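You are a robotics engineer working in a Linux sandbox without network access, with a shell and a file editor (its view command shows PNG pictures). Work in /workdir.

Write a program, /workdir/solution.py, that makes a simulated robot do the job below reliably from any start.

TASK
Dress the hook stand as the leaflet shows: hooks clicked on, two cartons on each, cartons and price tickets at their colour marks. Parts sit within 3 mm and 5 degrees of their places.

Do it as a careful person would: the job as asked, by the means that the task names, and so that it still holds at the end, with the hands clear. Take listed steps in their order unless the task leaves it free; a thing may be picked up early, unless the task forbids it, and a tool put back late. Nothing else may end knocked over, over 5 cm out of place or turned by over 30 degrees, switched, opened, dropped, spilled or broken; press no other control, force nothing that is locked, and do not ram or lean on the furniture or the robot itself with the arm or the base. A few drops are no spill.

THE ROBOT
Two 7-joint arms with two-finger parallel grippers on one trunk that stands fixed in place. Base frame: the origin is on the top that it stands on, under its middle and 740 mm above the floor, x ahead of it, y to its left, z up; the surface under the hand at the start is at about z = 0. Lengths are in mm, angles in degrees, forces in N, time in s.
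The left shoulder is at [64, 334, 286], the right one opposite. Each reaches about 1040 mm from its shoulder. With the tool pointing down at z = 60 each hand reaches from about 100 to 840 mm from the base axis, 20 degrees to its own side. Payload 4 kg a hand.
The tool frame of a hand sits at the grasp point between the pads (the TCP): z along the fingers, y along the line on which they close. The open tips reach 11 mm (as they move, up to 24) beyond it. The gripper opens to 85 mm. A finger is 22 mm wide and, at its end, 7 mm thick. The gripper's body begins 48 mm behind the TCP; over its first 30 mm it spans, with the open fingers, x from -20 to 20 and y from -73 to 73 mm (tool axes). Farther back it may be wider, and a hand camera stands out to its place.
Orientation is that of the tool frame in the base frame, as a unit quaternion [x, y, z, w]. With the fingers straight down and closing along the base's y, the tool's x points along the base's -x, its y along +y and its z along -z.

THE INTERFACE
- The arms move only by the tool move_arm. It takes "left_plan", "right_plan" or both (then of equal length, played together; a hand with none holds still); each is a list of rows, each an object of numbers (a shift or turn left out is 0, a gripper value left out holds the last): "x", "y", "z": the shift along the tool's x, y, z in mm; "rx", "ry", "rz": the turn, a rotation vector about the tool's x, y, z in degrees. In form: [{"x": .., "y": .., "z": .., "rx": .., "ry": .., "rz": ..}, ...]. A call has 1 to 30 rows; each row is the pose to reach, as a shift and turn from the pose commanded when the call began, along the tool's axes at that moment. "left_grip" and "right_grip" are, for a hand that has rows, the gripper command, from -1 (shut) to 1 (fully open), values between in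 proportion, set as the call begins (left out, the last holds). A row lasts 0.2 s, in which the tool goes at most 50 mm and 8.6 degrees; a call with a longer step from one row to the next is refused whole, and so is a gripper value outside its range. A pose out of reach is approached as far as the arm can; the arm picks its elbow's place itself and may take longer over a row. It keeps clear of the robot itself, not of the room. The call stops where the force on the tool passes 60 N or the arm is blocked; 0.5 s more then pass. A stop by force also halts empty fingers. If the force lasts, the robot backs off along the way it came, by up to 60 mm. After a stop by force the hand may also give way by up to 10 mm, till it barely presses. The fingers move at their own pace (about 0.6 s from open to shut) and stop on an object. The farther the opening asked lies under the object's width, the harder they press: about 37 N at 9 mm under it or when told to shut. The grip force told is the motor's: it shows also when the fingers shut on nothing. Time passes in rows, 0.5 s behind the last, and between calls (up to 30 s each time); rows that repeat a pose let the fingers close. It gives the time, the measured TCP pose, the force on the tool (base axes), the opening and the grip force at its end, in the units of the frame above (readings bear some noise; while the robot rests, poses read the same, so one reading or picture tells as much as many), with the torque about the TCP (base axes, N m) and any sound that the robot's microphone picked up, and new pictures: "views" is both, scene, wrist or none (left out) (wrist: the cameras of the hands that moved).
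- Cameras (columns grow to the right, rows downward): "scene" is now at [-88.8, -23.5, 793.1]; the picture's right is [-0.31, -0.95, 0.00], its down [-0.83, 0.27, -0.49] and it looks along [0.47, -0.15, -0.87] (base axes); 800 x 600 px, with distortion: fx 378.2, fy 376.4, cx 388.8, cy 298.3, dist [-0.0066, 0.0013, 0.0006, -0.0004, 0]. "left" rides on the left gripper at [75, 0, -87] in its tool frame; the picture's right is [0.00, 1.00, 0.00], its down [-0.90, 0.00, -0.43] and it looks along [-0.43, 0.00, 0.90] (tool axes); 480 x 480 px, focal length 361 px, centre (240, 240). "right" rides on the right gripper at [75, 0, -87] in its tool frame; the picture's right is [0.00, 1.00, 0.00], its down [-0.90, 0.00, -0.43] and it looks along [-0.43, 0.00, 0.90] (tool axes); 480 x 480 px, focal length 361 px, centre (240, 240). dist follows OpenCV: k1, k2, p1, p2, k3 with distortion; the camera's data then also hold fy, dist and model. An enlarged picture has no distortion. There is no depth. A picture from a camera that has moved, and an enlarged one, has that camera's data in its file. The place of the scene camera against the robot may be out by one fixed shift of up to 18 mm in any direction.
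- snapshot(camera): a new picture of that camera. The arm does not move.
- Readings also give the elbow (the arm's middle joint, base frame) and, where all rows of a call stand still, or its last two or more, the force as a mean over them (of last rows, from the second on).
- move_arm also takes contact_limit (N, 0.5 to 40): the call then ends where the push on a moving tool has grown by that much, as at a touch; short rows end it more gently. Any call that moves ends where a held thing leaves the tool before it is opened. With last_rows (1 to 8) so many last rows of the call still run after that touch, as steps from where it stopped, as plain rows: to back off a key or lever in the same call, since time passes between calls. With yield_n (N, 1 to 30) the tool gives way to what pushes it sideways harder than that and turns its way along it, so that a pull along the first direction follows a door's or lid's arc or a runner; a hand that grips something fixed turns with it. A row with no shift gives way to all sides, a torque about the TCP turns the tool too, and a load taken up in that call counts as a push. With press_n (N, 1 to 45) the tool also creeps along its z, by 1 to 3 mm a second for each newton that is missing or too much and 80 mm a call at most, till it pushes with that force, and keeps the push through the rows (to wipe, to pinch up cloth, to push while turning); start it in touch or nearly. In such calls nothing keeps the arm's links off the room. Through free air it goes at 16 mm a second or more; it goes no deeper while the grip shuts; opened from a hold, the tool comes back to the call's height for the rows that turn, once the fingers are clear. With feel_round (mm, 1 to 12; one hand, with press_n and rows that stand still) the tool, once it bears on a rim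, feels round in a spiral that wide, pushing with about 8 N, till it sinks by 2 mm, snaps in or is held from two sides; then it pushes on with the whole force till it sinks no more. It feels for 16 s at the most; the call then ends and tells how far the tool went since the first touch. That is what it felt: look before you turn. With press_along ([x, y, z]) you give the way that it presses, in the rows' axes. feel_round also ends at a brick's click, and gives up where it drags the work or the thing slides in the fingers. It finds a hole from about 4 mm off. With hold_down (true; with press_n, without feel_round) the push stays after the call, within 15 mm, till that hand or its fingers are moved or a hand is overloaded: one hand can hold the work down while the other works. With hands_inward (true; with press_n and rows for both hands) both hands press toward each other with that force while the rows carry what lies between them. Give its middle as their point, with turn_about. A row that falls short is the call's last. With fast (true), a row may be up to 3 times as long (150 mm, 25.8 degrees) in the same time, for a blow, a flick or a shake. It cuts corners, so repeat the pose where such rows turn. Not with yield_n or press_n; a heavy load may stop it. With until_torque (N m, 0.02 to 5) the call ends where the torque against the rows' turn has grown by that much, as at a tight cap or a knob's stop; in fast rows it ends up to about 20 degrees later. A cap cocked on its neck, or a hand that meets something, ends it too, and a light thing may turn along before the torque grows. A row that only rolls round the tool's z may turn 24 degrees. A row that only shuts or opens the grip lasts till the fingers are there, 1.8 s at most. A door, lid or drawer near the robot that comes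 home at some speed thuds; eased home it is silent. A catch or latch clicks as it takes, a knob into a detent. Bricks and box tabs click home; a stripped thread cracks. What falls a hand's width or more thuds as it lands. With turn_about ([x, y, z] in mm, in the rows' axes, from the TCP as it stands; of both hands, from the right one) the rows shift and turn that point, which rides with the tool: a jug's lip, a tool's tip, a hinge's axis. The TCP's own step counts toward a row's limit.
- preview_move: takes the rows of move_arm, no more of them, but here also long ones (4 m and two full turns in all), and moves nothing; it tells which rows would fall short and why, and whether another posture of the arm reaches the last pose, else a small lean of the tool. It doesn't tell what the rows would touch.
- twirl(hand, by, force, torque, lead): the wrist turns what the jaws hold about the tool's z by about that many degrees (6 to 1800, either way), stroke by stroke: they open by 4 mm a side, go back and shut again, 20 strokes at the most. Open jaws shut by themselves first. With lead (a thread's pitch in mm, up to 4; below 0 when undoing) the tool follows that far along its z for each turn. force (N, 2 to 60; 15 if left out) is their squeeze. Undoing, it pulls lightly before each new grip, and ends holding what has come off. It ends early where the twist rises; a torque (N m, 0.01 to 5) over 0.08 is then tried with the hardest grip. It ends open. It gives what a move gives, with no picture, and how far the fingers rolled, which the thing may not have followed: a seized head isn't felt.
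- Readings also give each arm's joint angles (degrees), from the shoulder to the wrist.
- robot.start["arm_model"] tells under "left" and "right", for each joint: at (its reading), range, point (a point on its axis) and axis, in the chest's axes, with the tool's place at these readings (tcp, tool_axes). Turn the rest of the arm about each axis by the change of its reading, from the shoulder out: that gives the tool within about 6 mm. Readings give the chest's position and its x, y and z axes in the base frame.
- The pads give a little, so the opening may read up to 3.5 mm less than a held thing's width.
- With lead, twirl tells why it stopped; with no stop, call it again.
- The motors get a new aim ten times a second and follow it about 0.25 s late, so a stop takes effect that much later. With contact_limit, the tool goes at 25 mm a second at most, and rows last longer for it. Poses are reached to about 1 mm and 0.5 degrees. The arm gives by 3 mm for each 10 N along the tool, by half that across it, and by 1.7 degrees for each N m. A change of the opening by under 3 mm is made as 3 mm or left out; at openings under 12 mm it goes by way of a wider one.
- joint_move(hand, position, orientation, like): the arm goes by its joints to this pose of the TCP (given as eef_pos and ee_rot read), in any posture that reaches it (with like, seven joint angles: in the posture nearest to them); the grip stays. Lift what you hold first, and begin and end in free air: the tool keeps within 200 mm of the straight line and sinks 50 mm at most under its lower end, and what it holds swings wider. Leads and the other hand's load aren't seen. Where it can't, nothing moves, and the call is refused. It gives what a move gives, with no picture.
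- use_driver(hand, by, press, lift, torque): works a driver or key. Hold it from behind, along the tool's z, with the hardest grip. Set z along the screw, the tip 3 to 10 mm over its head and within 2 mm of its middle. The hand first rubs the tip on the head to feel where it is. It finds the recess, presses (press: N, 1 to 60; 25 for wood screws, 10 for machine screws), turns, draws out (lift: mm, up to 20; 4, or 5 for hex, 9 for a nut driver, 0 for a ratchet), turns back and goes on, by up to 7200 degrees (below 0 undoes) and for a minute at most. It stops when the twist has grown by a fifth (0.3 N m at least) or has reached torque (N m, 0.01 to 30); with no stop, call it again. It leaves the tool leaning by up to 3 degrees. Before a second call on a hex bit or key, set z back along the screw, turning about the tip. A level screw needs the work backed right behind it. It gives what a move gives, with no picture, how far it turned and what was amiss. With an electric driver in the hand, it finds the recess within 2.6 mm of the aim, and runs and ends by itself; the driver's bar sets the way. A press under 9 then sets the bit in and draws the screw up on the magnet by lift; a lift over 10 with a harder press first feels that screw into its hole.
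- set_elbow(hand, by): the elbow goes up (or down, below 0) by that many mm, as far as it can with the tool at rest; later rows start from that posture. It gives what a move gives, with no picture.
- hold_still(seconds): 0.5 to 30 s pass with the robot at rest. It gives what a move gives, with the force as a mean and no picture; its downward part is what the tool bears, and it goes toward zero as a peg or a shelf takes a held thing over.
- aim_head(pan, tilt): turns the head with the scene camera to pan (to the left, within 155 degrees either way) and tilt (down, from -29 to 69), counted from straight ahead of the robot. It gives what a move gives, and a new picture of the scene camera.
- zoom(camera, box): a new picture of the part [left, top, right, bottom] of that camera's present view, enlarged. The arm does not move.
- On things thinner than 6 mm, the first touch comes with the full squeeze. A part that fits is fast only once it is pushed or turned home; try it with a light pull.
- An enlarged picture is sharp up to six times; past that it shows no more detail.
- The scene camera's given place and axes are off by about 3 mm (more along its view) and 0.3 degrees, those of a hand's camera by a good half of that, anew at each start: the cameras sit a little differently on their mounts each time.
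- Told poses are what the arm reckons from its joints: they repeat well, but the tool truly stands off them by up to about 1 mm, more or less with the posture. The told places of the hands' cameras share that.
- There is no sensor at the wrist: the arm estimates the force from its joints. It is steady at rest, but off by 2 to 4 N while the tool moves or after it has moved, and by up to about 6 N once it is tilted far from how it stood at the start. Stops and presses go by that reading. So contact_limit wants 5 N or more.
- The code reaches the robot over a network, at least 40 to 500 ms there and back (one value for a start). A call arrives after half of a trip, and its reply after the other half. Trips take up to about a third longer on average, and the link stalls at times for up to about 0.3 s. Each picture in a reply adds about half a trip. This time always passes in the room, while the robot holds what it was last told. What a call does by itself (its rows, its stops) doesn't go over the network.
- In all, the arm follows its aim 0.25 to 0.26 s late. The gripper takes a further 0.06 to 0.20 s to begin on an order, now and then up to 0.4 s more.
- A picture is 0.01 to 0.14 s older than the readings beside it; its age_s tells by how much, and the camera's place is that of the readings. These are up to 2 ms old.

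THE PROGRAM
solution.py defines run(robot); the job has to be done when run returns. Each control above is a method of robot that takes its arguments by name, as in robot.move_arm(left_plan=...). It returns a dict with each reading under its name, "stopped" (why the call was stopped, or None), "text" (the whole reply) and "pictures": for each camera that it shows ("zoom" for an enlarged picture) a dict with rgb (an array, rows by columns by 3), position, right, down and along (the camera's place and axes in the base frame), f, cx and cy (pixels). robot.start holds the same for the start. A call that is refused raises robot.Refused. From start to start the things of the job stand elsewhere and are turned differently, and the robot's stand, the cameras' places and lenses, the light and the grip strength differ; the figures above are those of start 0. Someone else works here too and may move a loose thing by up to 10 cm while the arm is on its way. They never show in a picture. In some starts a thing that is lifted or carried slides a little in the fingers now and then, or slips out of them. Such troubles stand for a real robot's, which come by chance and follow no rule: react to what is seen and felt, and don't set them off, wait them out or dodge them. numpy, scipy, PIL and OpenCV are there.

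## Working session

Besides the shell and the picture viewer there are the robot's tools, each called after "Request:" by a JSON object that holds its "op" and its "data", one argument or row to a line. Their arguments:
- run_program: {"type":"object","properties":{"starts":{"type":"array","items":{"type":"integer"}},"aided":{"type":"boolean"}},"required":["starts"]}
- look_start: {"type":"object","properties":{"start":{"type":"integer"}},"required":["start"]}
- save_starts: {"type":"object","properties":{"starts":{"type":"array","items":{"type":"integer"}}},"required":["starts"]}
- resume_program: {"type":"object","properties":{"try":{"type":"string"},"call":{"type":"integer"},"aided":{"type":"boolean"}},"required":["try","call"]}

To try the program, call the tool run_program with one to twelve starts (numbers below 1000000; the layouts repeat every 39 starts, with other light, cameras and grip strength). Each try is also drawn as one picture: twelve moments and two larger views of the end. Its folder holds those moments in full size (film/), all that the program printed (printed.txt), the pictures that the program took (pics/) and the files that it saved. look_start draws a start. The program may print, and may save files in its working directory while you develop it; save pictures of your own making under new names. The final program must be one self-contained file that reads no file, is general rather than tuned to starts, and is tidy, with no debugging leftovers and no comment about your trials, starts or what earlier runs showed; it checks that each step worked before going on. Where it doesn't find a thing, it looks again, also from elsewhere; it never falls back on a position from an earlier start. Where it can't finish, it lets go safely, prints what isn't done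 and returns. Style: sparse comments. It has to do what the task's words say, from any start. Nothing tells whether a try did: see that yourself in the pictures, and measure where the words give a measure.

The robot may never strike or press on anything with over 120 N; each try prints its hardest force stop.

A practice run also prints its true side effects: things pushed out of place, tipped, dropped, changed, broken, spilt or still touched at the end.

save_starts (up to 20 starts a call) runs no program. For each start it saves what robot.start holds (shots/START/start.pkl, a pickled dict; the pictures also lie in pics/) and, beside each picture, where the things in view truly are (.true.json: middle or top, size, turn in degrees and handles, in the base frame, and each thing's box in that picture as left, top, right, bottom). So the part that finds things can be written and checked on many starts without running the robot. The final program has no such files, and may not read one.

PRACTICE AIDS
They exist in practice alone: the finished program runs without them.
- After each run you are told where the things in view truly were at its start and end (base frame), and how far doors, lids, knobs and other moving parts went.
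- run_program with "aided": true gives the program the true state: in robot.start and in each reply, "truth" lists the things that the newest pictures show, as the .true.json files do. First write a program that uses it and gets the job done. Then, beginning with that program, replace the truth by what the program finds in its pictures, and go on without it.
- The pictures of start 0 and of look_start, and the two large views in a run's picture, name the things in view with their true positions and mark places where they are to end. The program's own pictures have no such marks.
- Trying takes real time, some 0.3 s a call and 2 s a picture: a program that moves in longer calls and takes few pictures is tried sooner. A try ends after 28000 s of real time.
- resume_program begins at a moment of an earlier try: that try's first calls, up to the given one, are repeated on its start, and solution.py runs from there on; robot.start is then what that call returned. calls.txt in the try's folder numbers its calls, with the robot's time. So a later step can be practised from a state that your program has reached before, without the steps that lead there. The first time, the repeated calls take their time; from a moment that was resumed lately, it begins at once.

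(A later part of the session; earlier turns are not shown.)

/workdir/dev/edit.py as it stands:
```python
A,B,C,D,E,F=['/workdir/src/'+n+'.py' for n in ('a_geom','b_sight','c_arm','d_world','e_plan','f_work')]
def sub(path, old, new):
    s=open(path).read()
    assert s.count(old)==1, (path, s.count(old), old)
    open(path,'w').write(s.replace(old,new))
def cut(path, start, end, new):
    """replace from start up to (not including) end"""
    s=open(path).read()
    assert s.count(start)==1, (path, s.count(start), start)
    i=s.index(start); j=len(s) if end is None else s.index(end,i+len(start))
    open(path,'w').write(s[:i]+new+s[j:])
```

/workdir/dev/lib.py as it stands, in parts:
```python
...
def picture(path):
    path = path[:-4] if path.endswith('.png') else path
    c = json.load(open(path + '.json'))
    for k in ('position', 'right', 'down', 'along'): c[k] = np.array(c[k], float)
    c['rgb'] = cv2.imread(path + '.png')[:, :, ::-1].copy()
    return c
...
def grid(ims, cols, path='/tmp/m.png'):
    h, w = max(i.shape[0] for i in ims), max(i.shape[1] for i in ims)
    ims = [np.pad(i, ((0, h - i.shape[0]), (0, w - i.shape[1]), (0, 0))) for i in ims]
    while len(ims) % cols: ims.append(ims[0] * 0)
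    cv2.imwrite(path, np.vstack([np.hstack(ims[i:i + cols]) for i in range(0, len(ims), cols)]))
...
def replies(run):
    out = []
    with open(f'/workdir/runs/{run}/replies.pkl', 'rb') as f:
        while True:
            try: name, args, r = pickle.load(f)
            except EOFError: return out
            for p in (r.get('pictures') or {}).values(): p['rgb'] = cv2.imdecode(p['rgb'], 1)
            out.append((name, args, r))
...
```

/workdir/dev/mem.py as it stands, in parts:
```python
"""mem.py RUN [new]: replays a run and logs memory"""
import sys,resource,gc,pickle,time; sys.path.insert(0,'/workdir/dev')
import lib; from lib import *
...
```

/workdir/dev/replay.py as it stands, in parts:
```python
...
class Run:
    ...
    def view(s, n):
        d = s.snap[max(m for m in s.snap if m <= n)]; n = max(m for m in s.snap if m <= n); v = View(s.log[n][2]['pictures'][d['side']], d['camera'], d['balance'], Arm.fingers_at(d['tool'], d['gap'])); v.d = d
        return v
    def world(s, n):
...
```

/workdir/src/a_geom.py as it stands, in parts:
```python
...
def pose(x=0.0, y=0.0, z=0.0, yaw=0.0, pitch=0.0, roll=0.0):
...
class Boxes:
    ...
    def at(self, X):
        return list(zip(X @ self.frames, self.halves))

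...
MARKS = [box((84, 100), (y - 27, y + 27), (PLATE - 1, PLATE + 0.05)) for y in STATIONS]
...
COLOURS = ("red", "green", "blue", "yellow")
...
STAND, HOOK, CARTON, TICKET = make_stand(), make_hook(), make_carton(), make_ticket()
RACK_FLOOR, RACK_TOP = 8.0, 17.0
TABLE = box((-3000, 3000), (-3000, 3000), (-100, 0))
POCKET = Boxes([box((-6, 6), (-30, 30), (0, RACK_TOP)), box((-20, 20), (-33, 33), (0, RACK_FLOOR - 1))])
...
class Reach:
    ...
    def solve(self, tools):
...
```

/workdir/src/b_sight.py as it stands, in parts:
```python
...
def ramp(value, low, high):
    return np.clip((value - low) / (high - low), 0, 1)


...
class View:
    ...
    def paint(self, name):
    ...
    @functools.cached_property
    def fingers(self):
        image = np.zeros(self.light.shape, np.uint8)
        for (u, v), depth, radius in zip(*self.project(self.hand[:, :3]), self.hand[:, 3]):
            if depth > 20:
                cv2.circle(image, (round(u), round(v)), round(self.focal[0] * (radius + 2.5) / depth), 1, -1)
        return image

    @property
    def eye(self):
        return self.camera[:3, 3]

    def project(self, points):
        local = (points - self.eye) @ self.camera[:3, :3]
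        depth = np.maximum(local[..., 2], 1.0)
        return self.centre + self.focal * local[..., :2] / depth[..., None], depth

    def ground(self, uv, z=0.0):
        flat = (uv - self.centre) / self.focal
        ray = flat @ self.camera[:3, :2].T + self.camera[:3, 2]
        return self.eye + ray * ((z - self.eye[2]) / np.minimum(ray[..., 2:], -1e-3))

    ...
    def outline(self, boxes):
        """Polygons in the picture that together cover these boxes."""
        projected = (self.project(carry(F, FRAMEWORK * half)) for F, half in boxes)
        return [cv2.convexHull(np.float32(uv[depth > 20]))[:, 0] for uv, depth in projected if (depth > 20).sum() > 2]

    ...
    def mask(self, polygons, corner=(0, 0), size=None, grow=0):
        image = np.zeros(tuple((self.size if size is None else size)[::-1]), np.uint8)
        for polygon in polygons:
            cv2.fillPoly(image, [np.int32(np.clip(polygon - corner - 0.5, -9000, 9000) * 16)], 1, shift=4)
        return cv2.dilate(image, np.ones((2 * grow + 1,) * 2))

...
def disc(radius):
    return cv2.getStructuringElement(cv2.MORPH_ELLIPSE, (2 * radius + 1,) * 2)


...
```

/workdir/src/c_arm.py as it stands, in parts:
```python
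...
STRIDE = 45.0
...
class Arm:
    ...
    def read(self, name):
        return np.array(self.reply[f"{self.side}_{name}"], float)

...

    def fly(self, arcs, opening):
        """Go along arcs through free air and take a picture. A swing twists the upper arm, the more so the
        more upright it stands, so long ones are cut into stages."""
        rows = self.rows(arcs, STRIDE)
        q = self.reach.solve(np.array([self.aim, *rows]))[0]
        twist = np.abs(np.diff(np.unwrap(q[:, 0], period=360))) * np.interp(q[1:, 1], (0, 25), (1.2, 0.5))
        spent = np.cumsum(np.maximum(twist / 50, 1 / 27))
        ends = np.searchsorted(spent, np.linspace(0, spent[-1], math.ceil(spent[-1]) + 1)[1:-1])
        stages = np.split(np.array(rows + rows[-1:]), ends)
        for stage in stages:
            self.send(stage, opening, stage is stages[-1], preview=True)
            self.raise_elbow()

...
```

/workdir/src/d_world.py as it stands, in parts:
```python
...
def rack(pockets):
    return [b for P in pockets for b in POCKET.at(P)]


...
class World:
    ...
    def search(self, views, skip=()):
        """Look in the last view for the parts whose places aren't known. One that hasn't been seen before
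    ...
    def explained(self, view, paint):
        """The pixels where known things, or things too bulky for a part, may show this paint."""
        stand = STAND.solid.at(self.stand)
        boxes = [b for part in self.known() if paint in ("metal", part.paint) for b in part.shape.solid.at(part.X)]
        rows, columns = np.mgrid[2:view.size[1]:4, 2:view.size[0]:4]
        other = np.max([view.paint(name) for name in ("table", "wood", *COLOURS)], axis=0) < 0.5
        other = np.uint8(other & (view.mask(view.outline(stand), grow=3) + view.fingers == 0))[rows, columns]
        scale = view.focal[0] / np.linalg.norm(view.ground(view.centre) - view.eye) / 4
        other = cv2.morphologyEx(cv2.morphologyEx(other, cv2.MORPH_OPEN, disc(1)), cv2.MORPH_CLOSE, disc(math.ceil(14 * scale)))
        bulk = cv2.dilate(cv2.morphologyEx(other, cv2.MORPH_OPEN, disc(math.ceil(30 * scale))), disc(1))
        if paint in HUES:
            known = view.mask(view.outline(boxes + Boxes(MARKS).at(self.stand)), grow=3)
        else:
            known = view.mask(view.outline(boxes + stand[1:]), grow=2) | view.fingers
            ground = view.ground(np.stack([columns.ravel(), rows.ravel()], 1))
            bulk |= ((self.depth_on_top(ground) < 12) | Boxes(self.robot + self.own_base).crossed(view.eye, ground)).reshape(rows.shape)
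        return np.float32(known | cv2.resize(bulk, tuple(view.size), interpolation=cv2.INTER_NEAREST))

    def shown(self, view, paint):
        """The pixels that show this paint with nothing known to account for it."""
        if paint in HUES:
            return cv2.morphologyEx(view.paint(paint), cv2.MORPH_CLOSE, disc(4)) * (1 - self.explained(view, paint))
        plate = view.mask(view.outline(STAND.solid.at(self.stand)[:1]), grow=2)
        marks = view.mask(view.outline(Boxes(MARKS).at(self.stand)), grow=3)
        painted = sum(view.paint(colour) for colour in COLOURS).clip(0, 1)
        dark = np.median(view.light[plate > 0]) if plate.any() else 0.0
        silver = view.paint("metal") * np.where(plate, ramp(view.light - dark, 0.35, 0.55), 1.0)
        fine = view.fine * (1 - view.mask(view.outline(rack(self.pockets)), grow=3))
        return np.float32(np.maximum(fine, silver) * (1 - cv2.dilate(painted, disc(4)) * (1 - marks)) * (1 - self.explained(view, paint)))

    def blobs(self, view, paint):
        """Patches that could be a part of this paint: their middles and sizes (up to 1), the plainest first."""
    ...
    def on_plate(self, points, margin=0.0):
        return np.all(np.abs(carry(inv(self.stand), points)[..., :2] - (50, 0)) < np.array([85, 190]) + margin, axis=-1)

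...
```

```bash
cd /workdir; python3 - <<'EOF'
import sys; sys.path.insert(0,'dev')
from edit import *
cut(C,'''    def fly(self''','''        stages = np.split''','''    def fly(self, arcs, opening):
        """Go along arcs through free air, in stages, and take a picture. A stage turns the tool by less than half a turn,
        and limits the swing, which twists the upper arm the more, the more upright it stands."""
        rows = self.rows(arcs, STRIDE)
        q = self.reach.solve(np.array([self.aim, *rows]))[0]
        twists = np.abs(np.diff(np.unwrap(q[:, 0], period=360))) * np.interp(q[1:, 1], (0, 25), (1.2, 0.5))
        turns = np.array([angle for _, angle in map(apart, [self.aim, *rows], rows)])
        spent = np.cumsum(np.maximum(twists / 50, turns / 165).clip(1 / 27))
        ends = np.searchsorted(spent, np.linspace(0, spent[-1], math.ceil(spent[-1]) + 1)[1:-1])
''')
EOF
python3 - <<'EOF'
import sys,pickle; sys.path.insert(0,'/workdir/dev')
from lib import *
L=replies('033_start13')
for n in (479,):
    name,args,r=L[n]
    print(name)
    for row in args['right_plan'][19:]: print(np.round(list(row.values())))
EOF
grep -h "preview" runs/03[0-3]_*/trace.txt | grep -vE "short: row 2[2-5]" | cut -c1-200
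```

```text
preview_move
[ 101. -226. -109.   41.   12.  150.]
[ 107. -233. -110.   45.   11.  157.]
[ 112. -240. -112.   49.    9.  164.]
[ 117. -247. -114.   54.    8.  171.]
[ 122. -254. -116.  -54.   -5. -164.]
[ 126. -260. -118.  -54.   -3. -156.]
[ 131. -266. -119.  -54.   -0. -148.]
[ 131. -266. -119.  -54.   -0. -148.]
[787 1389.8]   preview right hand would fall short: row 15, 16 (row 15: joint 6 at its end (1 is at the shoulder); short by 7.0 mm and 2.0 degrees; no clear posture reaches the last pose from here; it
[788 1389.8]   preview right hand would fall short: row 16, 17 (row 16: joint 6 at its end (1 is at the shoulder); short by 9.0 mm and 2.0 degrees; no clear posture reaches the last pose from here; it
[ 89  192.2]   preview left hand would fall short: row 1, 2, 3, 4 (row 1: joint 4, 6 at its end (1 is at the shoulder); short by 20.0 mm and 0.0 degrees; no clear posture reaches the last pose from he
[ 91  196.4]   preview left hand would fall short: row 1, 2, 3, 4 (row 1: joint 4, 6 at its end (1 is at the shoulder); short by 20.0 mm and 0.0 degrees; no clear posture reaches the last pose from he
[ 93  200.7]   preview left hand would fall short: row 1, 2, 3, 4 (row 1: joint 4, 6 at its end (1 is at the shoulder); short by 20.0 mm and 0.0 degrees; no clear posture reaches the last pose from he
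[ 95  204.8]   preview left hand would fall short: row 1, 2, 3, 4 (row 1: joint 4, 6 at its end (1 is at the shoulder); short by 20.0 mm and 0.0 degrees; no clear posture reaches the last pose from he
[ 97  208.8]   preview left hand would fall short: row 1, 2, 3, 4 (row 1: joint 4, 6 at its end (1 is at the shoulder); short by 20.0 mm and 0.0 degrees; no clear posture reaches the last pose from he
[ 99  210.5]   preview left hand would fall short: row 1, 2, 3, 4 (row 1: joint 4, 6 at its end (1 is at the shoulder); short by 20.0 mm and 0.0 degrees; no clear posture reaches the last pose from he
[101  212.2]   preview left hand would fall short: row 1, 2, 3, 4 (row 1: joint 4, 6 at its end (1 is at the shoulder); short by 20.0 mm and 0.0 degrees; no clear posture reaches the last pose from he
[103  216.3]   preview left hand would fall short: row 1, 2, 3, 4 (row 1: joint 4, 6 at its end (1 is at the shoulder); short by 20.0 mm and 0.0 degrees; no clear posture reaches the last pose from he
[105  220.4]   preview left hand would fall short: row 1, 2, 3, 4 (row 1: joint 4, 6 at its end (1 is at the shoulder); short by 20.0 mm and 0.0 degrees; no clear posture reaches the last pose from he
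[107  224.4]   preview left hand would fall short: row 1, 2, 3, 4 (row 1: joint 4, 6 at its end (1 is at the shoulder); short by 20.0 mm and 0.0 degrees; no clear posture reaches the last pose from he
[109  228.2]   preview left hand would fall short: row 1, 2, 3, 4 (row 1: joint 4, 6 at its end (1 is at the shoulder); short by 20.0 mm and 0.0 degrees; no clear posture reaches the last pose from he
[111  230.1]   preview left hand would fall short: row 1, 2, 3, 4 (row 1: joint 4, 6 at its end (1 is at the shoulder); short by 20.0 mm and 0.0 degrees; no clear posture reaches the last pose from he
[113  231.8]   preview left hand would fall short: row 1, 2, 3, 4 (row 1: joint 4, 6 at its end (1 is at the shoulder); short by 20.0 mm and 0.0 degrees; no clear posture reaches the last pose from he
[115  235.8]   preview left hand would fall short: row 1, 2, 3, 4 (row 1: joint 4, 6 at its end (1 is at the shoulder); short by 20.0 mm and 0.0 degrees; no clear posture reaches the last pose from he
[117  239.9]   preview left hand would fall short: row 1, 2, 3, 4 (row 1: joint 4, 6 at its end (1 is at the shoulder); short by 20.0 mm and 0.0 degrees; no clear posture reaches the last pose from he
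[119  244.2]   preview left hand would fall short: row 1, 2, 3, 4 (row 1: joint 4, 6 at its end (1 is at the shoulder); short by 20.0 mm and 0.0 degrees; no clear posture reaches the last pose from he
[121  248.2]   preview left hand would fall short: row 1, 2, 3, 4 (row 1: joint 4, 6 at its end (1 is at the shoulder); short by 20.0 mm and 0.0 degrees; no clear posture reaches the last pose from he
[123  249.9]   preview left hand would fall short: row 1, 2, 3, 4 (row 1: joint 4, 6 at its end (1 is at the shoulder); short by 20.0 mm and 0.0 degrees; no clear posture reaches the last pose from he
[125  251.6]   preview left hand would fall short: row 1, 2, 3, 4 (row 1: joint 4, 6 at its end (1 is at the shoulder); short by 20.0 mm and 0.0 degrees; no clear posture reaches the last pose from he
[127  256.0]   preview left hand would fall short: row 1, 2, 3, 4 (row 1: joint 4, 6 at its end (1 is at the shoulder); short by 20.0 mm and 0.0 degrees; no clear posture reaches the last pose from he
[129  259.8]   preview left hand would fall short: row 1, 2, 3, 4 (row 1: joint 4, 6 at its end (1 is at the shoulder); short by 20.0 mm and 0.0 degrees; no clear posture reaches the last pose from he
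[131  264.0]   preview left hand would fall short: row 1, 2, 3, 4 (row 1: joint 4, 6 at its end (1 is at the shoulder); short by 20.0 mm and 0.0 degrees; no clear posture reaches the last pose from he
[133  268.1]   preview left hand would fall short: row 1, 2, 3, 4 (row 1: joint 4, 6 at its end (1 is at the shoulder); short by 20.0 mm and 0.0 degrees; no clear posture reaches the last pose from he
[135  269.8]   preview left hand would fall short: row 1, 2, 3, 4 (row 1: joint 4, 6 at its end (1 is at the shoulder); short by 20.0 mm and 0.0 degrees; no clear posture reaches the last pose from he
[137  271.5]   preview left hand would fall short: row 1, 2, 3, 4 (row 1: joint 4, 6 at its end (1 is at the shoulder); short by 20.0 mm and 0.0 degrees; no clear posture reaches the last pose from he
[139  275.6]   preview left hand would fall short: row 1, 2, 3, 4 (row 1: joint 4, 6 at its end (1 is at the shoulder); short by 20.0 mm and 0.0 degrees; no clear posture reaches the last pose from he
[141  279.8]   preview left hand would fall short: row 1, 2, 3, 4 (row 1: joint 4, 6 at its end (1 is at the shoulder); short by 20.0 mm and 0.0 degrees; no clear posture reaches the last pose from he
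[143  283.8]   preview left hand would fall short: row 1, 2, 3, 4 (row 1: joint 4, 6 at its end (1 is at the shoulder); short by 20.0 mm and 0.0 degrees; no clear posture reaches the last pose from he
[145  287.9]   preview left hand would fall short: row 1, 2, 3, 4 (row 1: joint 4, 6 at its end (1 is at the shoulder); short by 20.0 mm and 0.0 degrees; no clear posture reaches the last pose from he
[147  289.5]   preview left hand would fall short: row 1, 2, 3, 4 (row 1: joint 4, 6 at its end (1 is at the shoulder); short by 20.0 mm and 0.0 degrees; no clear posture reaches the last pose from he
[149  291.2]   preview left hand would fall short: row 1, 2, 3, 4 (row 1: joint 4, 6 at its end (1 is at the shoulder); short by 20.0 mm and 0.0 degrees; no clear posture reaches the last pose from he
[151  295.0]   preview left hand would fall short: row 1, 2, 3, 4 (row 1: joint 4, 6 at its end (1 is at the shoulder); short by 20.0 mm and 0.0 degrees; no clear posture reaches the last pose from he
[153  298.6]   preview left hand would fall short: row 1, 2, 3, 4 (row 1: joint 4, 6 at its end (1 is at the shoulder); short by 20.0 mm and 0.0 degrees; no clear posture reaches the last pose from he
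[155  302.8]   preview left hand would fall short: row 1, 2, 3, 4 (row 1: joint 4, 6 at its end (1 is at the shoulder); short by 20.0 mm and 0.0 degrees; no clear posture reaches the last pose from he
[157  306.9]   preview left hand would fall short: row 1, 2, 3, 4 (row 1: joint 4, 6 at its end (1 is at the shoulder); short by 20.0 mm and 0.0 degrees; no clear posture reaches the last pose from he
[159  308.6]   preview left hand would fall short: row 1, 2, 3, 4 (row 1: joint 4, 6 at its end (1 is at the shoulder); short by 20.0 mm and 0.0 degrees; no clear posture reaches the last pose from he
[161  310.2]   preview left hand would fall short: row 1, 2, 3, 4 (row 1: joint 4, 6 at its end (1 is at the shoulder); short by 20.0 mm and 0.0 degrees; no clear posture reaches the last pose from he
[163  314.5]   preview left hand would fall short: row 1, 2, 3, 4 (row 1: joint 4, 6 at its end (1 is at the shoulder); short by 20.0 mm and 0.0 degrees; no clear posture reaches the last pose from he
[165  318.8]   preview left hand would fall short: row 1, 2, 3, 4 (row 1: joint 4, 6 at its end (1 is at the shoulder); short by 20.0 mm and 0.0 degrees; no clear posture reaches the last pose from he
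[167  323.0]   preview left hand would fall short: row 1, 2, 3, 4 (row 1: joint 4, 6 at its end (1 is at the shoulder); short by 20.0 mm and 0.0 degrees; no clear posture reaches the last pose from he
[105  251.9]   preview left hand would fall short: row 1, 2, 3 (row 1: joint 4, 6 at its end (1 is at the shoulder); short by 24.0 mm and 0.0 degrees; no clear posture reaches the last pose from here;
[107  253.6]   preview left hand would fall short: row 1, 2, 3 (row 1: joint 4, 6 at its end (1 is at the shoulder); short by 23.0 mm and 0.0 degrees; no clear posture reaches the last pose from here;
[109  258.0]   preview left hand would fall short: row 1, 2, 3 (row 1: joint 4, 6 at its end (1 is at the shoulder); short by 23.0 mm and 0.0 degrees; no clear posture reaches the last pose from here;
[111  262.5]   preview left hand would fall short: row 1, 2, 3 (row 1: joint 4, 6 at its end (1 is at the shoulder); short by 23.0 mm and 0.0 degrees; no clear posture reaches the last pose from here;
[113  266.9]   preview left hand would fall short: row 1, 2, 3 (row 1: joint 4, 6 at its end (1 is at the shoulder); short by 23.0 mm and 0.0 degrees; no clear posture reaches the last pose from here;
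[115  270.8]   preview left hand would fall short: row 1, 2, 3 (row 1: joint 4, 6 at its end (1 is at the shoulder); short by 23.0 mm and 0.0 degrees; no clear posture reaches the last pose from here;
[117  272.5]   preview left hand would fall short: row 1, 2, 3 (row 1: joint 4, 6 at its end (1 is at the shoulder); short by 23.0 mm and 0.0 degrees; no clear posture reaches the last pose from here;
[119  274.2]   preview left hand would fall short: row 1, 2, 3 (row 1: joint 4, 6 at its end (1 is at the shoulder); short by 23.0 mm and 0.0 degrees; no clear posture reaches the last pose from here;
[121  278.5]   preview left hand would fall short: row 1, 2, 3 (row 1: joint 4, 6 at its end (1 is at the shoulder); short by 23.0 mm and 0.0 degrees; no clear posture reaches the last pose from here;
[123  282.6]   preview left hand would fall short: row 1, 2, 3 (row 1: joint 4, 6 at its end (1 is at the shoulder); short by 23.0 mm and 0.0 degrees; no clear posture reaches the last pose from here;
[125  286.7]   preview left hand would fall short: row 1, 2, 3 (row 1: joint 4, 6 at its end (1 is at the shoulder); short by 23.0 mm and 0.0 degrees; no clear posture reaches the last pose from here;
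[127  290.9]   preview left hand would fall short: row 1, 2, 3 (row 1: joint 4, 6 at its end (1 is at the shoulder); short by 23.0 mm and 0.0 degrees; no clear posture reaches the last pose from here;
[129  292.6]   preview left hand would fall short: row 1, 2, 3 (row 1: joint 4, 6 at its end (1 is at the shoulder); short by 23.0 mm and 0.0 degrees; no clear posture reaches the last pose from here;
[131  294.3]   preview left hand would fall short: row 1, 2, 3 (row 1: joint 4, 6 at its end (1 is at the shoulder); short by 23.0 mm and 0.0 degrees; no clear posture reaches the last pose from here;
[133  298.3]   preview left hand would fall short: row 1, 2, 3 (row 1: joint 4, 6 at its end (1 is at the shoulder); short by 23.0 mm and 0.0 degrees; no clear posture reaches the last pose from here;
[135  302.4]   preview left hand would fall short: row 1, 2, 3 (row 1: joint 4, 6 at its end (1 is at the shoulder); short by 23.0 mm and 0.0 degrees; no clear posture reaches the last pose from here;
[137  306.2]   preview left hand would fall short: row 1, 2, 3 (row 1: joint 4, 6 at its end (1 is at the shoulder); short by 23.0 mm and 0.0 degrees; no clear posture reaches the last pose from here;
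[139  309.9]   preview left hand would fall short: row 1, 2, 3 (row 1: joint 4, 6 at its end (1 is at the shoulder); short by 23.0 mm and 0.0 degrees; no clear posture reaches the last pose from here;
[141  311.6]   preview left hand would fall short: row 1, 2, 3 (row 1: joint 4, 6 at its end (1 is at the shoulder); short by 23.0 mm and 0.0 degrees; no clear posture reaches the last pose from here;
[143  313.3]   preview left hand would fall short: row 1, 2, 3 (row 1: joint 4, 6 at its end (1 is at the shoulder); short by 23.0 mm and 0.0 degrees; no clear posture reaches the last pose from here;
[145  317.6]   preview left hand would fall short: row 1, 2, 3 (row 1: joint 4, 6 at its end (1 is at the shoulder); short by 23.0 mm and 0.0 degrees; no clear posture reaches the last pose from here;
[147  321.9]   preview left hand would fall short: row 1, 2, 3 (row 1: joint 4, 6 at its end (1 is at the shoulder); short by 23.0 mm and 0.0 degrees; no clear posture reaches the last pose from here;
[149  326.1]   preview left hand would fall short: row 1, 2, 3 (row 1: joint 4, 6 at its end (1 is at the shoulder); short by 23.0 mm and 0.0 degrees; no clear posture reaches the last pose from here;
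[151  330.5]   preview left hand would fall short: row 1, 2, 3 (row 1: joint 4, 6 at its end (1 is at the shoulder); short by 23.0 mm and 0.0 degrees; no clear posture reaches the last pose from here;
[153  332.2]   preview left hand would fall short: row 1, 2, 3 (row 1: joint 4, 6 at its end (1 is at the shoulder); short by 23.0 mm and 0.0 degrees; no clear posture reaches the last pose from here;
[155  333.9]   preview left hand would fall short: row 1, 2, 3 (row 1: joint 4, 6 at its end (1 is at the shoulder); short by 23.0 mm and 0.0 degrees; no clear posture reaches the last pose from here;
[157  338.1]   preview left hand would fall short: row 1, 2, 3 (row 1: joint 4, 6 at its end (1 is at the shoulder); short by 23.0 mm and 0.0 degrees; no clear posture reaches the last pose from here;
[159  342.3]   preview left hand would fall short: row 1, 2, 3 (row 1: joint 4, 6 at its end (1 is at the shoulder); short by 23.0 mm and 0.0 degrees; no clear posture reaches the last pose from here;
[161  346.2]   preview left hand would fall short: row 1, 2, 3 (row 1: joint 4, 6 at its end (1 is at the shoulder); short by 23.0 mm and 0.0 degrees; no clear posture reaches the last pose from here;
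[163  350.0]   preview left hand would fall short: row 1, 2, 3 (row 1: joint 4, 6 at its end (1 is at the shoulder); short by 23.0 mm and 0.0 degrees; no clear posture reaches the last pose from here;
[165  351.7]   preview left hand would fall short: row 1, 2, 3 (row 1: joint 4, 6 at its end (1 is at the shoulder); short by 23.0 mm and 0.0 degrees; no clear posture reaches the last pose from here;
[167  353.4]   preview left hand would fall short: row 1, 2, 3 (row 1: joint 4, 6 at its end (1 is at the shoulder); short by 23.0 mm and 0.0 degrees; no clear posture reaches the last pose from here;
[169  357.2]   preview left hand would fall short: row 1, 2, 3 (row 1: joint 4, 6 at its end (1 is at the shoulder); short by 23.0 mm and 0.0 degrees; no clear posture reaches the last pose from here;
[171  361.1]   preview left hand would fall short: row 1, 2, 3 (row 1: joint 4, 6 at its end (1 is at the shoulder); short by 23.0 mm and 0.0 degrees; no clear posture reaches the last pose from here;
[173  365.2]   preview left hand would fall short: row 1, 2, 3 (row 1: joint 4, 6 at its end (1 is at the shoulder); short by 23.0 mm and 0.0 degrees; no clear posture reaches the last pose from here;
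[175  369.1]   preview left hand would fall short: row 1, 2, 3 (row 1: joint 4, 6 at its end (1 is at the shoulder); short by 23.0 mm and 0.0 degrees; no clear posture reaches the last pose from here;
[177  371.0]   preview left hand would fall short: row 1, 2, 3 (row 1: joint 4, 6 at its end (1 is at the shoulder); short by 23.0 mm and 0.0 degrees; no clear posture reaches the last pose from here;
[179  372.7]   preview left hand would fall short: row 1, 2, 3 (row 1: joint 4, 6 at its end (1 is at the shoulder); short by 23.0 mm and 0.0 degrees; no clear posture reaches the last pose from here;
[181  376.9]   preview left hand would fall short: row 1, 2, 3 (row 1: joint 4, 6 at its end (1 is at the shoulder); short by 23.0 mm and 0.0 degrees; no clear posture reaches the last pose from here;
[183  381.3]   preview left hand would fall short: row 1, 2, 3 (row 1: joint 4, 6 at its end (1 is at the shoulder); short by 23.0 mm and 0.0 degrees; no clear posture reaches the last pose from here;
[185  385.7]   preview left hand would fall short: row 1, 2, 3 (row 1: joint 4, 6 at its end (1 is at the shoulder); short by 23.0 mm and 0.0 degrees; no clear posture reaches the last pose from here;
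[129  325.2]   preview left hand would fall short: row 13, 14, 15, 16 (row 13: the arm would meet the robot's body; short by 15.0 mm and 1.0 degrees; no clear posture reaches the last pose from here; 
[136  334.8]   preview left hand would fall short: row 10, 11, 12 (row 10: the arm would meet the robot's body; short by 41.0 mm and 3.0 degrees; no clear posture reaches the last pose from here; it d
```

```bash
cd /workdir; grep -E "study|sweep|found 284" runs/033_start35/trace.txt | cut -c1-100 | head -30; grep -h "made out 284" runs/02[3-9]_*/trace.txt runs/03*/trace.txt -H | awk '{print}' | python3 -c "
import sys,re
for l in sys.stdin:
    m=re.search(r'runs/(\S+)/trace.txt:\[ *(\d+).*\[(.*)\]',l); v=eval(m[3])
    if 10<v[2]<40: print(m[1],m[2],v[:3],end=' | ')
" | cut -c1-2500
```

```text
[ 10   32.2]   found 284 metal [268.0, -459.2, 0.1, -12.6, 5.0, 0.4] [  0.83 276.     0.57]
[ 16   49.0]   found 284 metal [434.4, -459.4, 0.5, 10.0, 4.8, 0.0] [  0.82 361.     0.56]
[ 20   60.3]   found 284 metal [401.8, 103.8, 0.2, -1.7, 4.9, 0.2] [  0.79 182.     0.6 ]
[ 24   68.1] study metal [391. 107.  10.] 40
[ 26   74.1] study metal [393. -12.  10.] 58
[ 28   78.8] study metal [413. -70.  25.] 199
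[ 30   85.5] study metal [414. -64.  19.] 368
[ 32   93.6] study metal [415. -73.  19.] 333
[ 35  103.0] study metal [263. -35.  43.] 1054
[ 39  110.7] study metal [270. -54.  14.] 206
[ 41  116.1] study metal [269. -82.  10.] 100
[ 43  121.4] study metal [ 267. -111.    6.] 156
[ 50  135.7] study metal [ 265. -125.    6.] 53
[ 52  143.4] study metal [114. -94. 144.] 3
[ 56  148.9] study metal [ 266. -155.   24.] 486
[ 59  157.7] study metal [ 267. -142.   21.] 1248
[ 62  164.3] study metal [ 273. -129.   12.] 379
[ 68  178.7] study metal [ 327. -103.   49.] 258
[ 75  193.2] study metal [ 268. -117.    6.] 132
025_start11 78 (234.8, -409.7, 29.0) | 025_start11 167 (235.1, -410.2, 29.0) | 025_start11 176 (235.1, -409.3, 27.9) | 025_start11 186 (235.0, -409.7, 28.4) | 025_start11 196 (235.3, -409.8, 27.9) | 025_start11 205 (235.3, -410.5, 28.9) | 025_start11 215 (235.0, -409.8, 28.8) | 025_start11 225 (235.2, -409.3, 28.0) | 026_start11 78 (234.8, -409.7, 29.0) | 027_start4 137 (186.1, -101.7, 26.6) | 027_start4 171 (204.5, -109.7, 27.2) | 027_start4 202 (204.0, -105.1, 26.6) | 027_start4 230 (205.9, -109.4, 27.7) | 027_start4 260 (212.9, -115.7, 27.0) | 027_start4 277 (193.7, -106.4, 27.1) | 027_start4 306 (192.6, -106.4, 27.3) | 027_start4 344 (191.2, -107.7, 27.0) | 027_start4 394 (190.9, -109.6, 27.5) | 027_start4 438 (191.6, -109.6, 27.5) | 027_start4 481 (192.6, -109.0, 27.3) | 027_start4 516 (181.8, -90.0, 27.5) | 027_start4 531 (187.8, -99.5, 26.1) | 027_start4 569 (186.7, -99.2, 27.9) | 027_start4 602 (185.0, -100.2, 27.3) | 028_start4 137 (186.1, -101.7, 26.6) | 029_start4 137 (186.1, -101.7, 26.6) | 029_start4 157 (199.6, -127.5, 39.8) | 030_start13 51 (375.6, -378.1, 13.8) | 030_start23 83 (320.1, -351.9, 27.7) | 030_start23 145 (369.4, -143.0, 12.8) | 030_start23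 206 (384.0, -85.6, 12.0) | 030_start24 87 (367.4, -294.9, 12.3) | 030_start24 120 (402.8, -304.7, 14.3) | 030_start3 171 (327.7, -246.7, 28.0) | 030_start3 626 (94.9, -467.9, 15.2) | 030_start3 648 (96.9, -446.6, 16.6) | 031_start26 71 (164.0, -177.1, 26.3) | 031_start32 85 (358.2, -252.1, 27.4) | 031_start34 184 (267.7, -642.9, 28.4) | 032_start13 59 (207.4, -441.6, 14.8) | 032_start3 115 (94.3, -469.3, 15.5) | 032_start3 136 (96.4, -449.8, 16.1) | 033_start13 303 (395.4, 148.6, 16.9) | 033_start26 76 (160.1, -363.6, 13.8) | 033_start28 104 (301.7, -393.3, 28.9) | 033_start28 238 (-46.0, -139.7, 15.6) | 033_start28 267 (257.0, -187.8, 18.8) | 033_start28 280 (257.2, -187.8, 19.4) | 033_start28 307 (257.8, -187.8, 19.1) | 033_start28 336 (257.2, -187.8, 18.9) | 033_start28 354 (257.3, -188.2, 19.0) | 033_start28 365 (257.1, -187.9, 19.6) | 033_start28 396 (257.1, -187.7, 18.7) | 033_start5 85 (314.5, -492.3, 19.4) | 033_start7 97 (359.4, -530.1, 28.2) | 
```

```bash
cd /workdir; cat > /tmp/sheen.py <<'EOF'
import sys; sys.path.insert(0,'/workdir/dev')
from replay import *
import warnings; warnings.simplefilter('ignore')
def new_shown(self, view):
    plate = view.mask(view.outline(STAND.solid.at(self.stand)[:1]), grow=2)
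    marks = view.mask(view.outline(Boxes(MARKS).at(self.stand)), grow=3)
    painted = sum(view.paint(colour) for colour in COLOURS).clip(0, 1)
    width = round(40 * view.focal[0] / np.linalg.norm(view.ground(view.centre) - view.eye))
    relief = cv2.morphologyEx(view.light, cv2.MORPH_TOPHAT, np.ones((width, width)))
    silver = view.paint("metal") * np.where(plate, ramp(relief, 0.35, 0.55), 1.0)
    fine = view.fine * (1 - view.mask(view.outline(rack(self.pockets)), grow=3))
    k=(1 - cv2.dilate(painted, disc(4)) * (1 - marks)) * (1 - self.explained(view, 'metal'))
    return np.float32(silver*k), np.float32(fine*k)
ims=[]
for run,ns in eval(sys.argv[1]):
    os.environ['UPTO']=str(max(ns)+2)
    r=Run(run)
    for n in ns:
        v,W=r.view(n),r.world(n)
        for p in W.parts:
            if p.shape is HOOK and p.X is not None and W.on_plate(p.middle) and p.on_stand is None: p.X=None
        s,f=new_shown(W,v)
        old=W.shown(v,'metal')
        ims+=[cv2.resize(np.uint8(v.rgb),(320,320)), cv2.resize(np.uint8(255*np.dstack([old,s,f])),(320,320))]
grid(ims,6)
EOF
ls /tmp/snap_*; OMP_NUM_THREADS=1 python3 /tmp/sheen.py "[('033_start35',[8,10,12,26,28,30,35,39,56]),('031_start26',[64,68,70]),('030_start23',[76,80,82])]"
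```

```text
/tmp/snap_012_start0.pkl
/tmp/snap_013_start0.pkl
/tmp/snap_013_start1.pkl
/tmp/snap_013_start2.pkl
/tmp/snap_013_start3.pkl
/tmp/snap_014_start0.pkl
/tmp/snap_014_start1.pkl
/tmp/snap_015_start0.pkl
/tmp/snap_015_start1.pkl
/tmp/snap_015_start2.pkl
/tmp/snap_015_start3.pkl
/tmp/snap_015_start5.pkl
/tmp/snap_016_start2.pkl
/tmp/snap_016_start4.pkl
/tmp/snap_016_start5.pkl
/tmp/snap_016_start6.pkl
/tmp/snap_016_start7.pkl
/tmp/snap_016_start8.pkl
/tmp/snap_017_start10.pkl
/tmp/snap_017_start11.pkl
/tmp/snap_017_start12.pkl
/tmp/snap_017_start13.pkl
/tmp/snap_017_start14.pkl
/tmp/snap_017_start15.pkl
/tmp/snap_017_start6.pkl
/tmp/snap_017_start9.pkl
/tmp/snap_018_start0.pkl
/tmp/snap_018_start1.pkl
/tmp/snap_018_start7.pkl
/tmp/snap_018_start8.pkl
/tmp/snap_019_start0.pkl
/tmp/snap_019_start11.pkl
/tmp/snap_019_start13.pkl
/tmp/snap_019_start7.pkl
/tmp/snap_020_start16.pkl
/tmp/snap_020_start2.pkl
/tmp/snap_020_start3.pkl
/tmp/snap_020_start4.pkl
/tmp/snap_022_start16.pkl
/tmp/snap_022_start2.pkl
/tmp/snap_023_start19.pkl
/tmp/snap_025_start11.pkl
/tmp/snap_025_start13.pkl
/tmp/snap_025_start19.pkl
/tmp/snap_025_start23.pkl
/tmp/snap_025_start24.pkl
/tmp/snap_025_start25.pkl
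/tmp/snap_025_start3.pkl
/tmp/snap_027_start4.pkl
/tmp/snap_030_start23.pkl
/tmp/snap_031_start26.pkl
/tmp/snap_033_start16.pkl
/tmp/snap_033_start35.pkl
```

View /tmp/m.png

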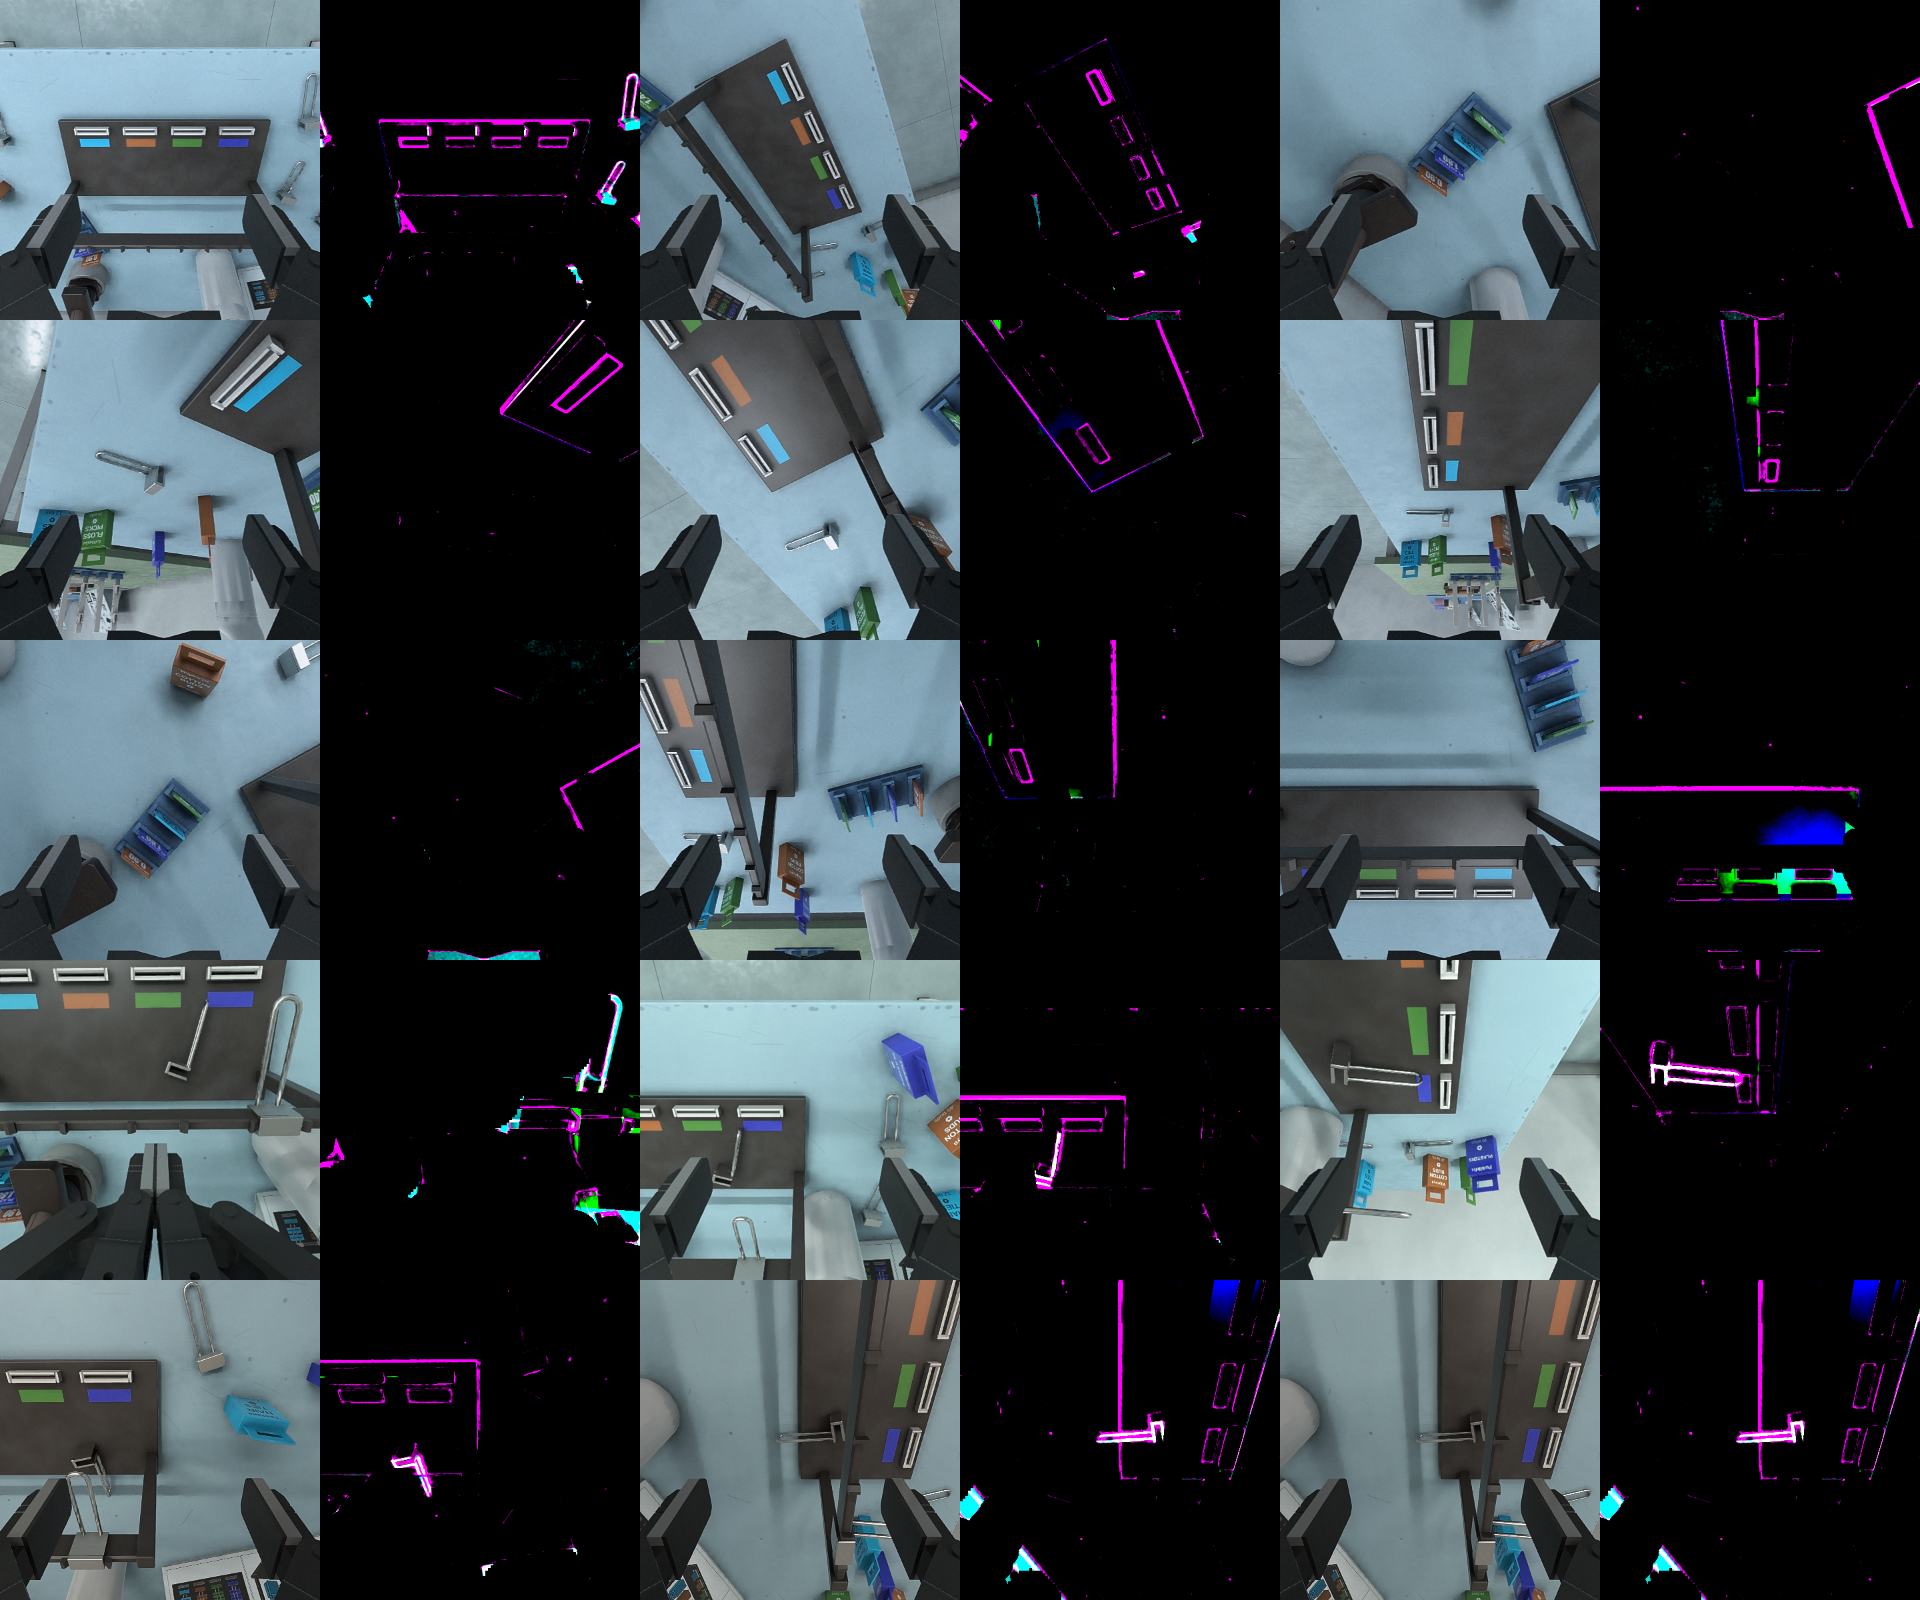

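```bash
cd /workdir; python3 - <<'EOF'
import sys; sys.path.insert(0,'dev')
from edit import *
sub(A,'''RACK_FLOOR, RACK_TOP = 8.0, 17.0
''','''SEAMS = Boxes((F @ pose(*(side * half * axis)), half * (1 - axis) + 1.5 * axis)
              for F, half in [next(iter(STAND.solid)), *MARKS] for axis in np.eye(3)[:2] for side in (-1, 1))
RACK_FLOOR, RACK_TOP = 8.0, 17.0
''')
sub(D,'''            known = view.mask(view.outline(boxes + stand[1:]), grow=2) | view.fingers''','''            known = view.mask(view.outline(boxes + stand[1:] + SEAMS.at(self.stand)), grow=2) | view.fingers''')
sub(D,'''        dark = np.median(view.light[plate > 0]) if plate.any() else 0.0
        silver = view.paint("metal") * np.where(plate, ramp(view.light - dark, 0.35, 0.55), 1.0)
''','''        sheen = cv2.morphologyEx(view.light, cv2.MORPH_OPEN, np.ones((round(40 * view.scale),) * 2))
        dark = np.maximum(sheen, np.median(view.light[plate > 0]) if plate.any() else 0.0)
        silver = view.paint("metal") * np.where(plate, ramp(view.light - dark, 0.35, 0.55), 1.0)
''')
sub(D,'''        scale = view.focal[0] / np.linalg.norm(view.ground(view.centre) - view.eye) / 4
        other = cv2.morphologyEx(cv2.morphologyEx(other, cv2.MORPH_OPEN, disc(1)), cv2.MORPH_CLOSE, disc(math.ceil(14 * scale)))
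        bulk = cv2.dilate(cv2.morphologyEx(other, cv2.MORPH_OPEN, disc(math.ceil(30 * scale))), disc(1))
''','''        other = cv2.morphologyEx(other, cv2.MORPH_OPEN, disc(1))
        other = cv2.morphologyEx(other, cv2.MORPH_CLOSE, disc(math.ceil(14 * view.scale / 4)))
        bulk = cv2.dilate(cv2.morphologyEx(other, cv2.MORPH_OPEN, disc(math.ceil(30 * view.scale / 4))), disc(1))
''')
sub(B,'''    def project(self, points):''','''    @property
    def scale(self):
        """Pixels per mm on the table in the middle of the picture."""
        return self.focal[0] / np.linalg.norm(self.ground(self.centre) - self.eye)

    def project(self, points):''')
sub(D,'np.ones((round(40 * view.scale),) * 2)','np.ones((math.ceil(40 * view.scale),) * 2)')
s=open('/tmp/sheen.py').read()
s=s.replace("ims+=[cv2.resize(np.uint8(v.rgb),(320,320)), cv2.resize(np.uint8(255*np.dstack([old,s,f])),(320,320))]",
"im=np.uint8(v.rgb[...,::-1]*0.6); im[...,2]=np.maximum(im[...,2],np.uint8(255*old)); im=im.copy()\n        for uv,size in W.blobs(v,'metal'): cv2.circle(im,tuple(map(int,uv)),int(40*size),(0,255,255),2)\n        ims.append(cv2.resize(im,(380,380)))").replace("grid(ims,6)","grid(ims,5)")
open('/tmp/sheen.py','w').write(s)
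EOF
OMP_NUM_THREADS=1 python3 /tmp/sheen.py "[('033_start35',[8,10,12,26,28,30,35,39,56]),('031_start26',[64,68,70]),('030_start23',[76,80,82])]"
```

```text
(no output)
```

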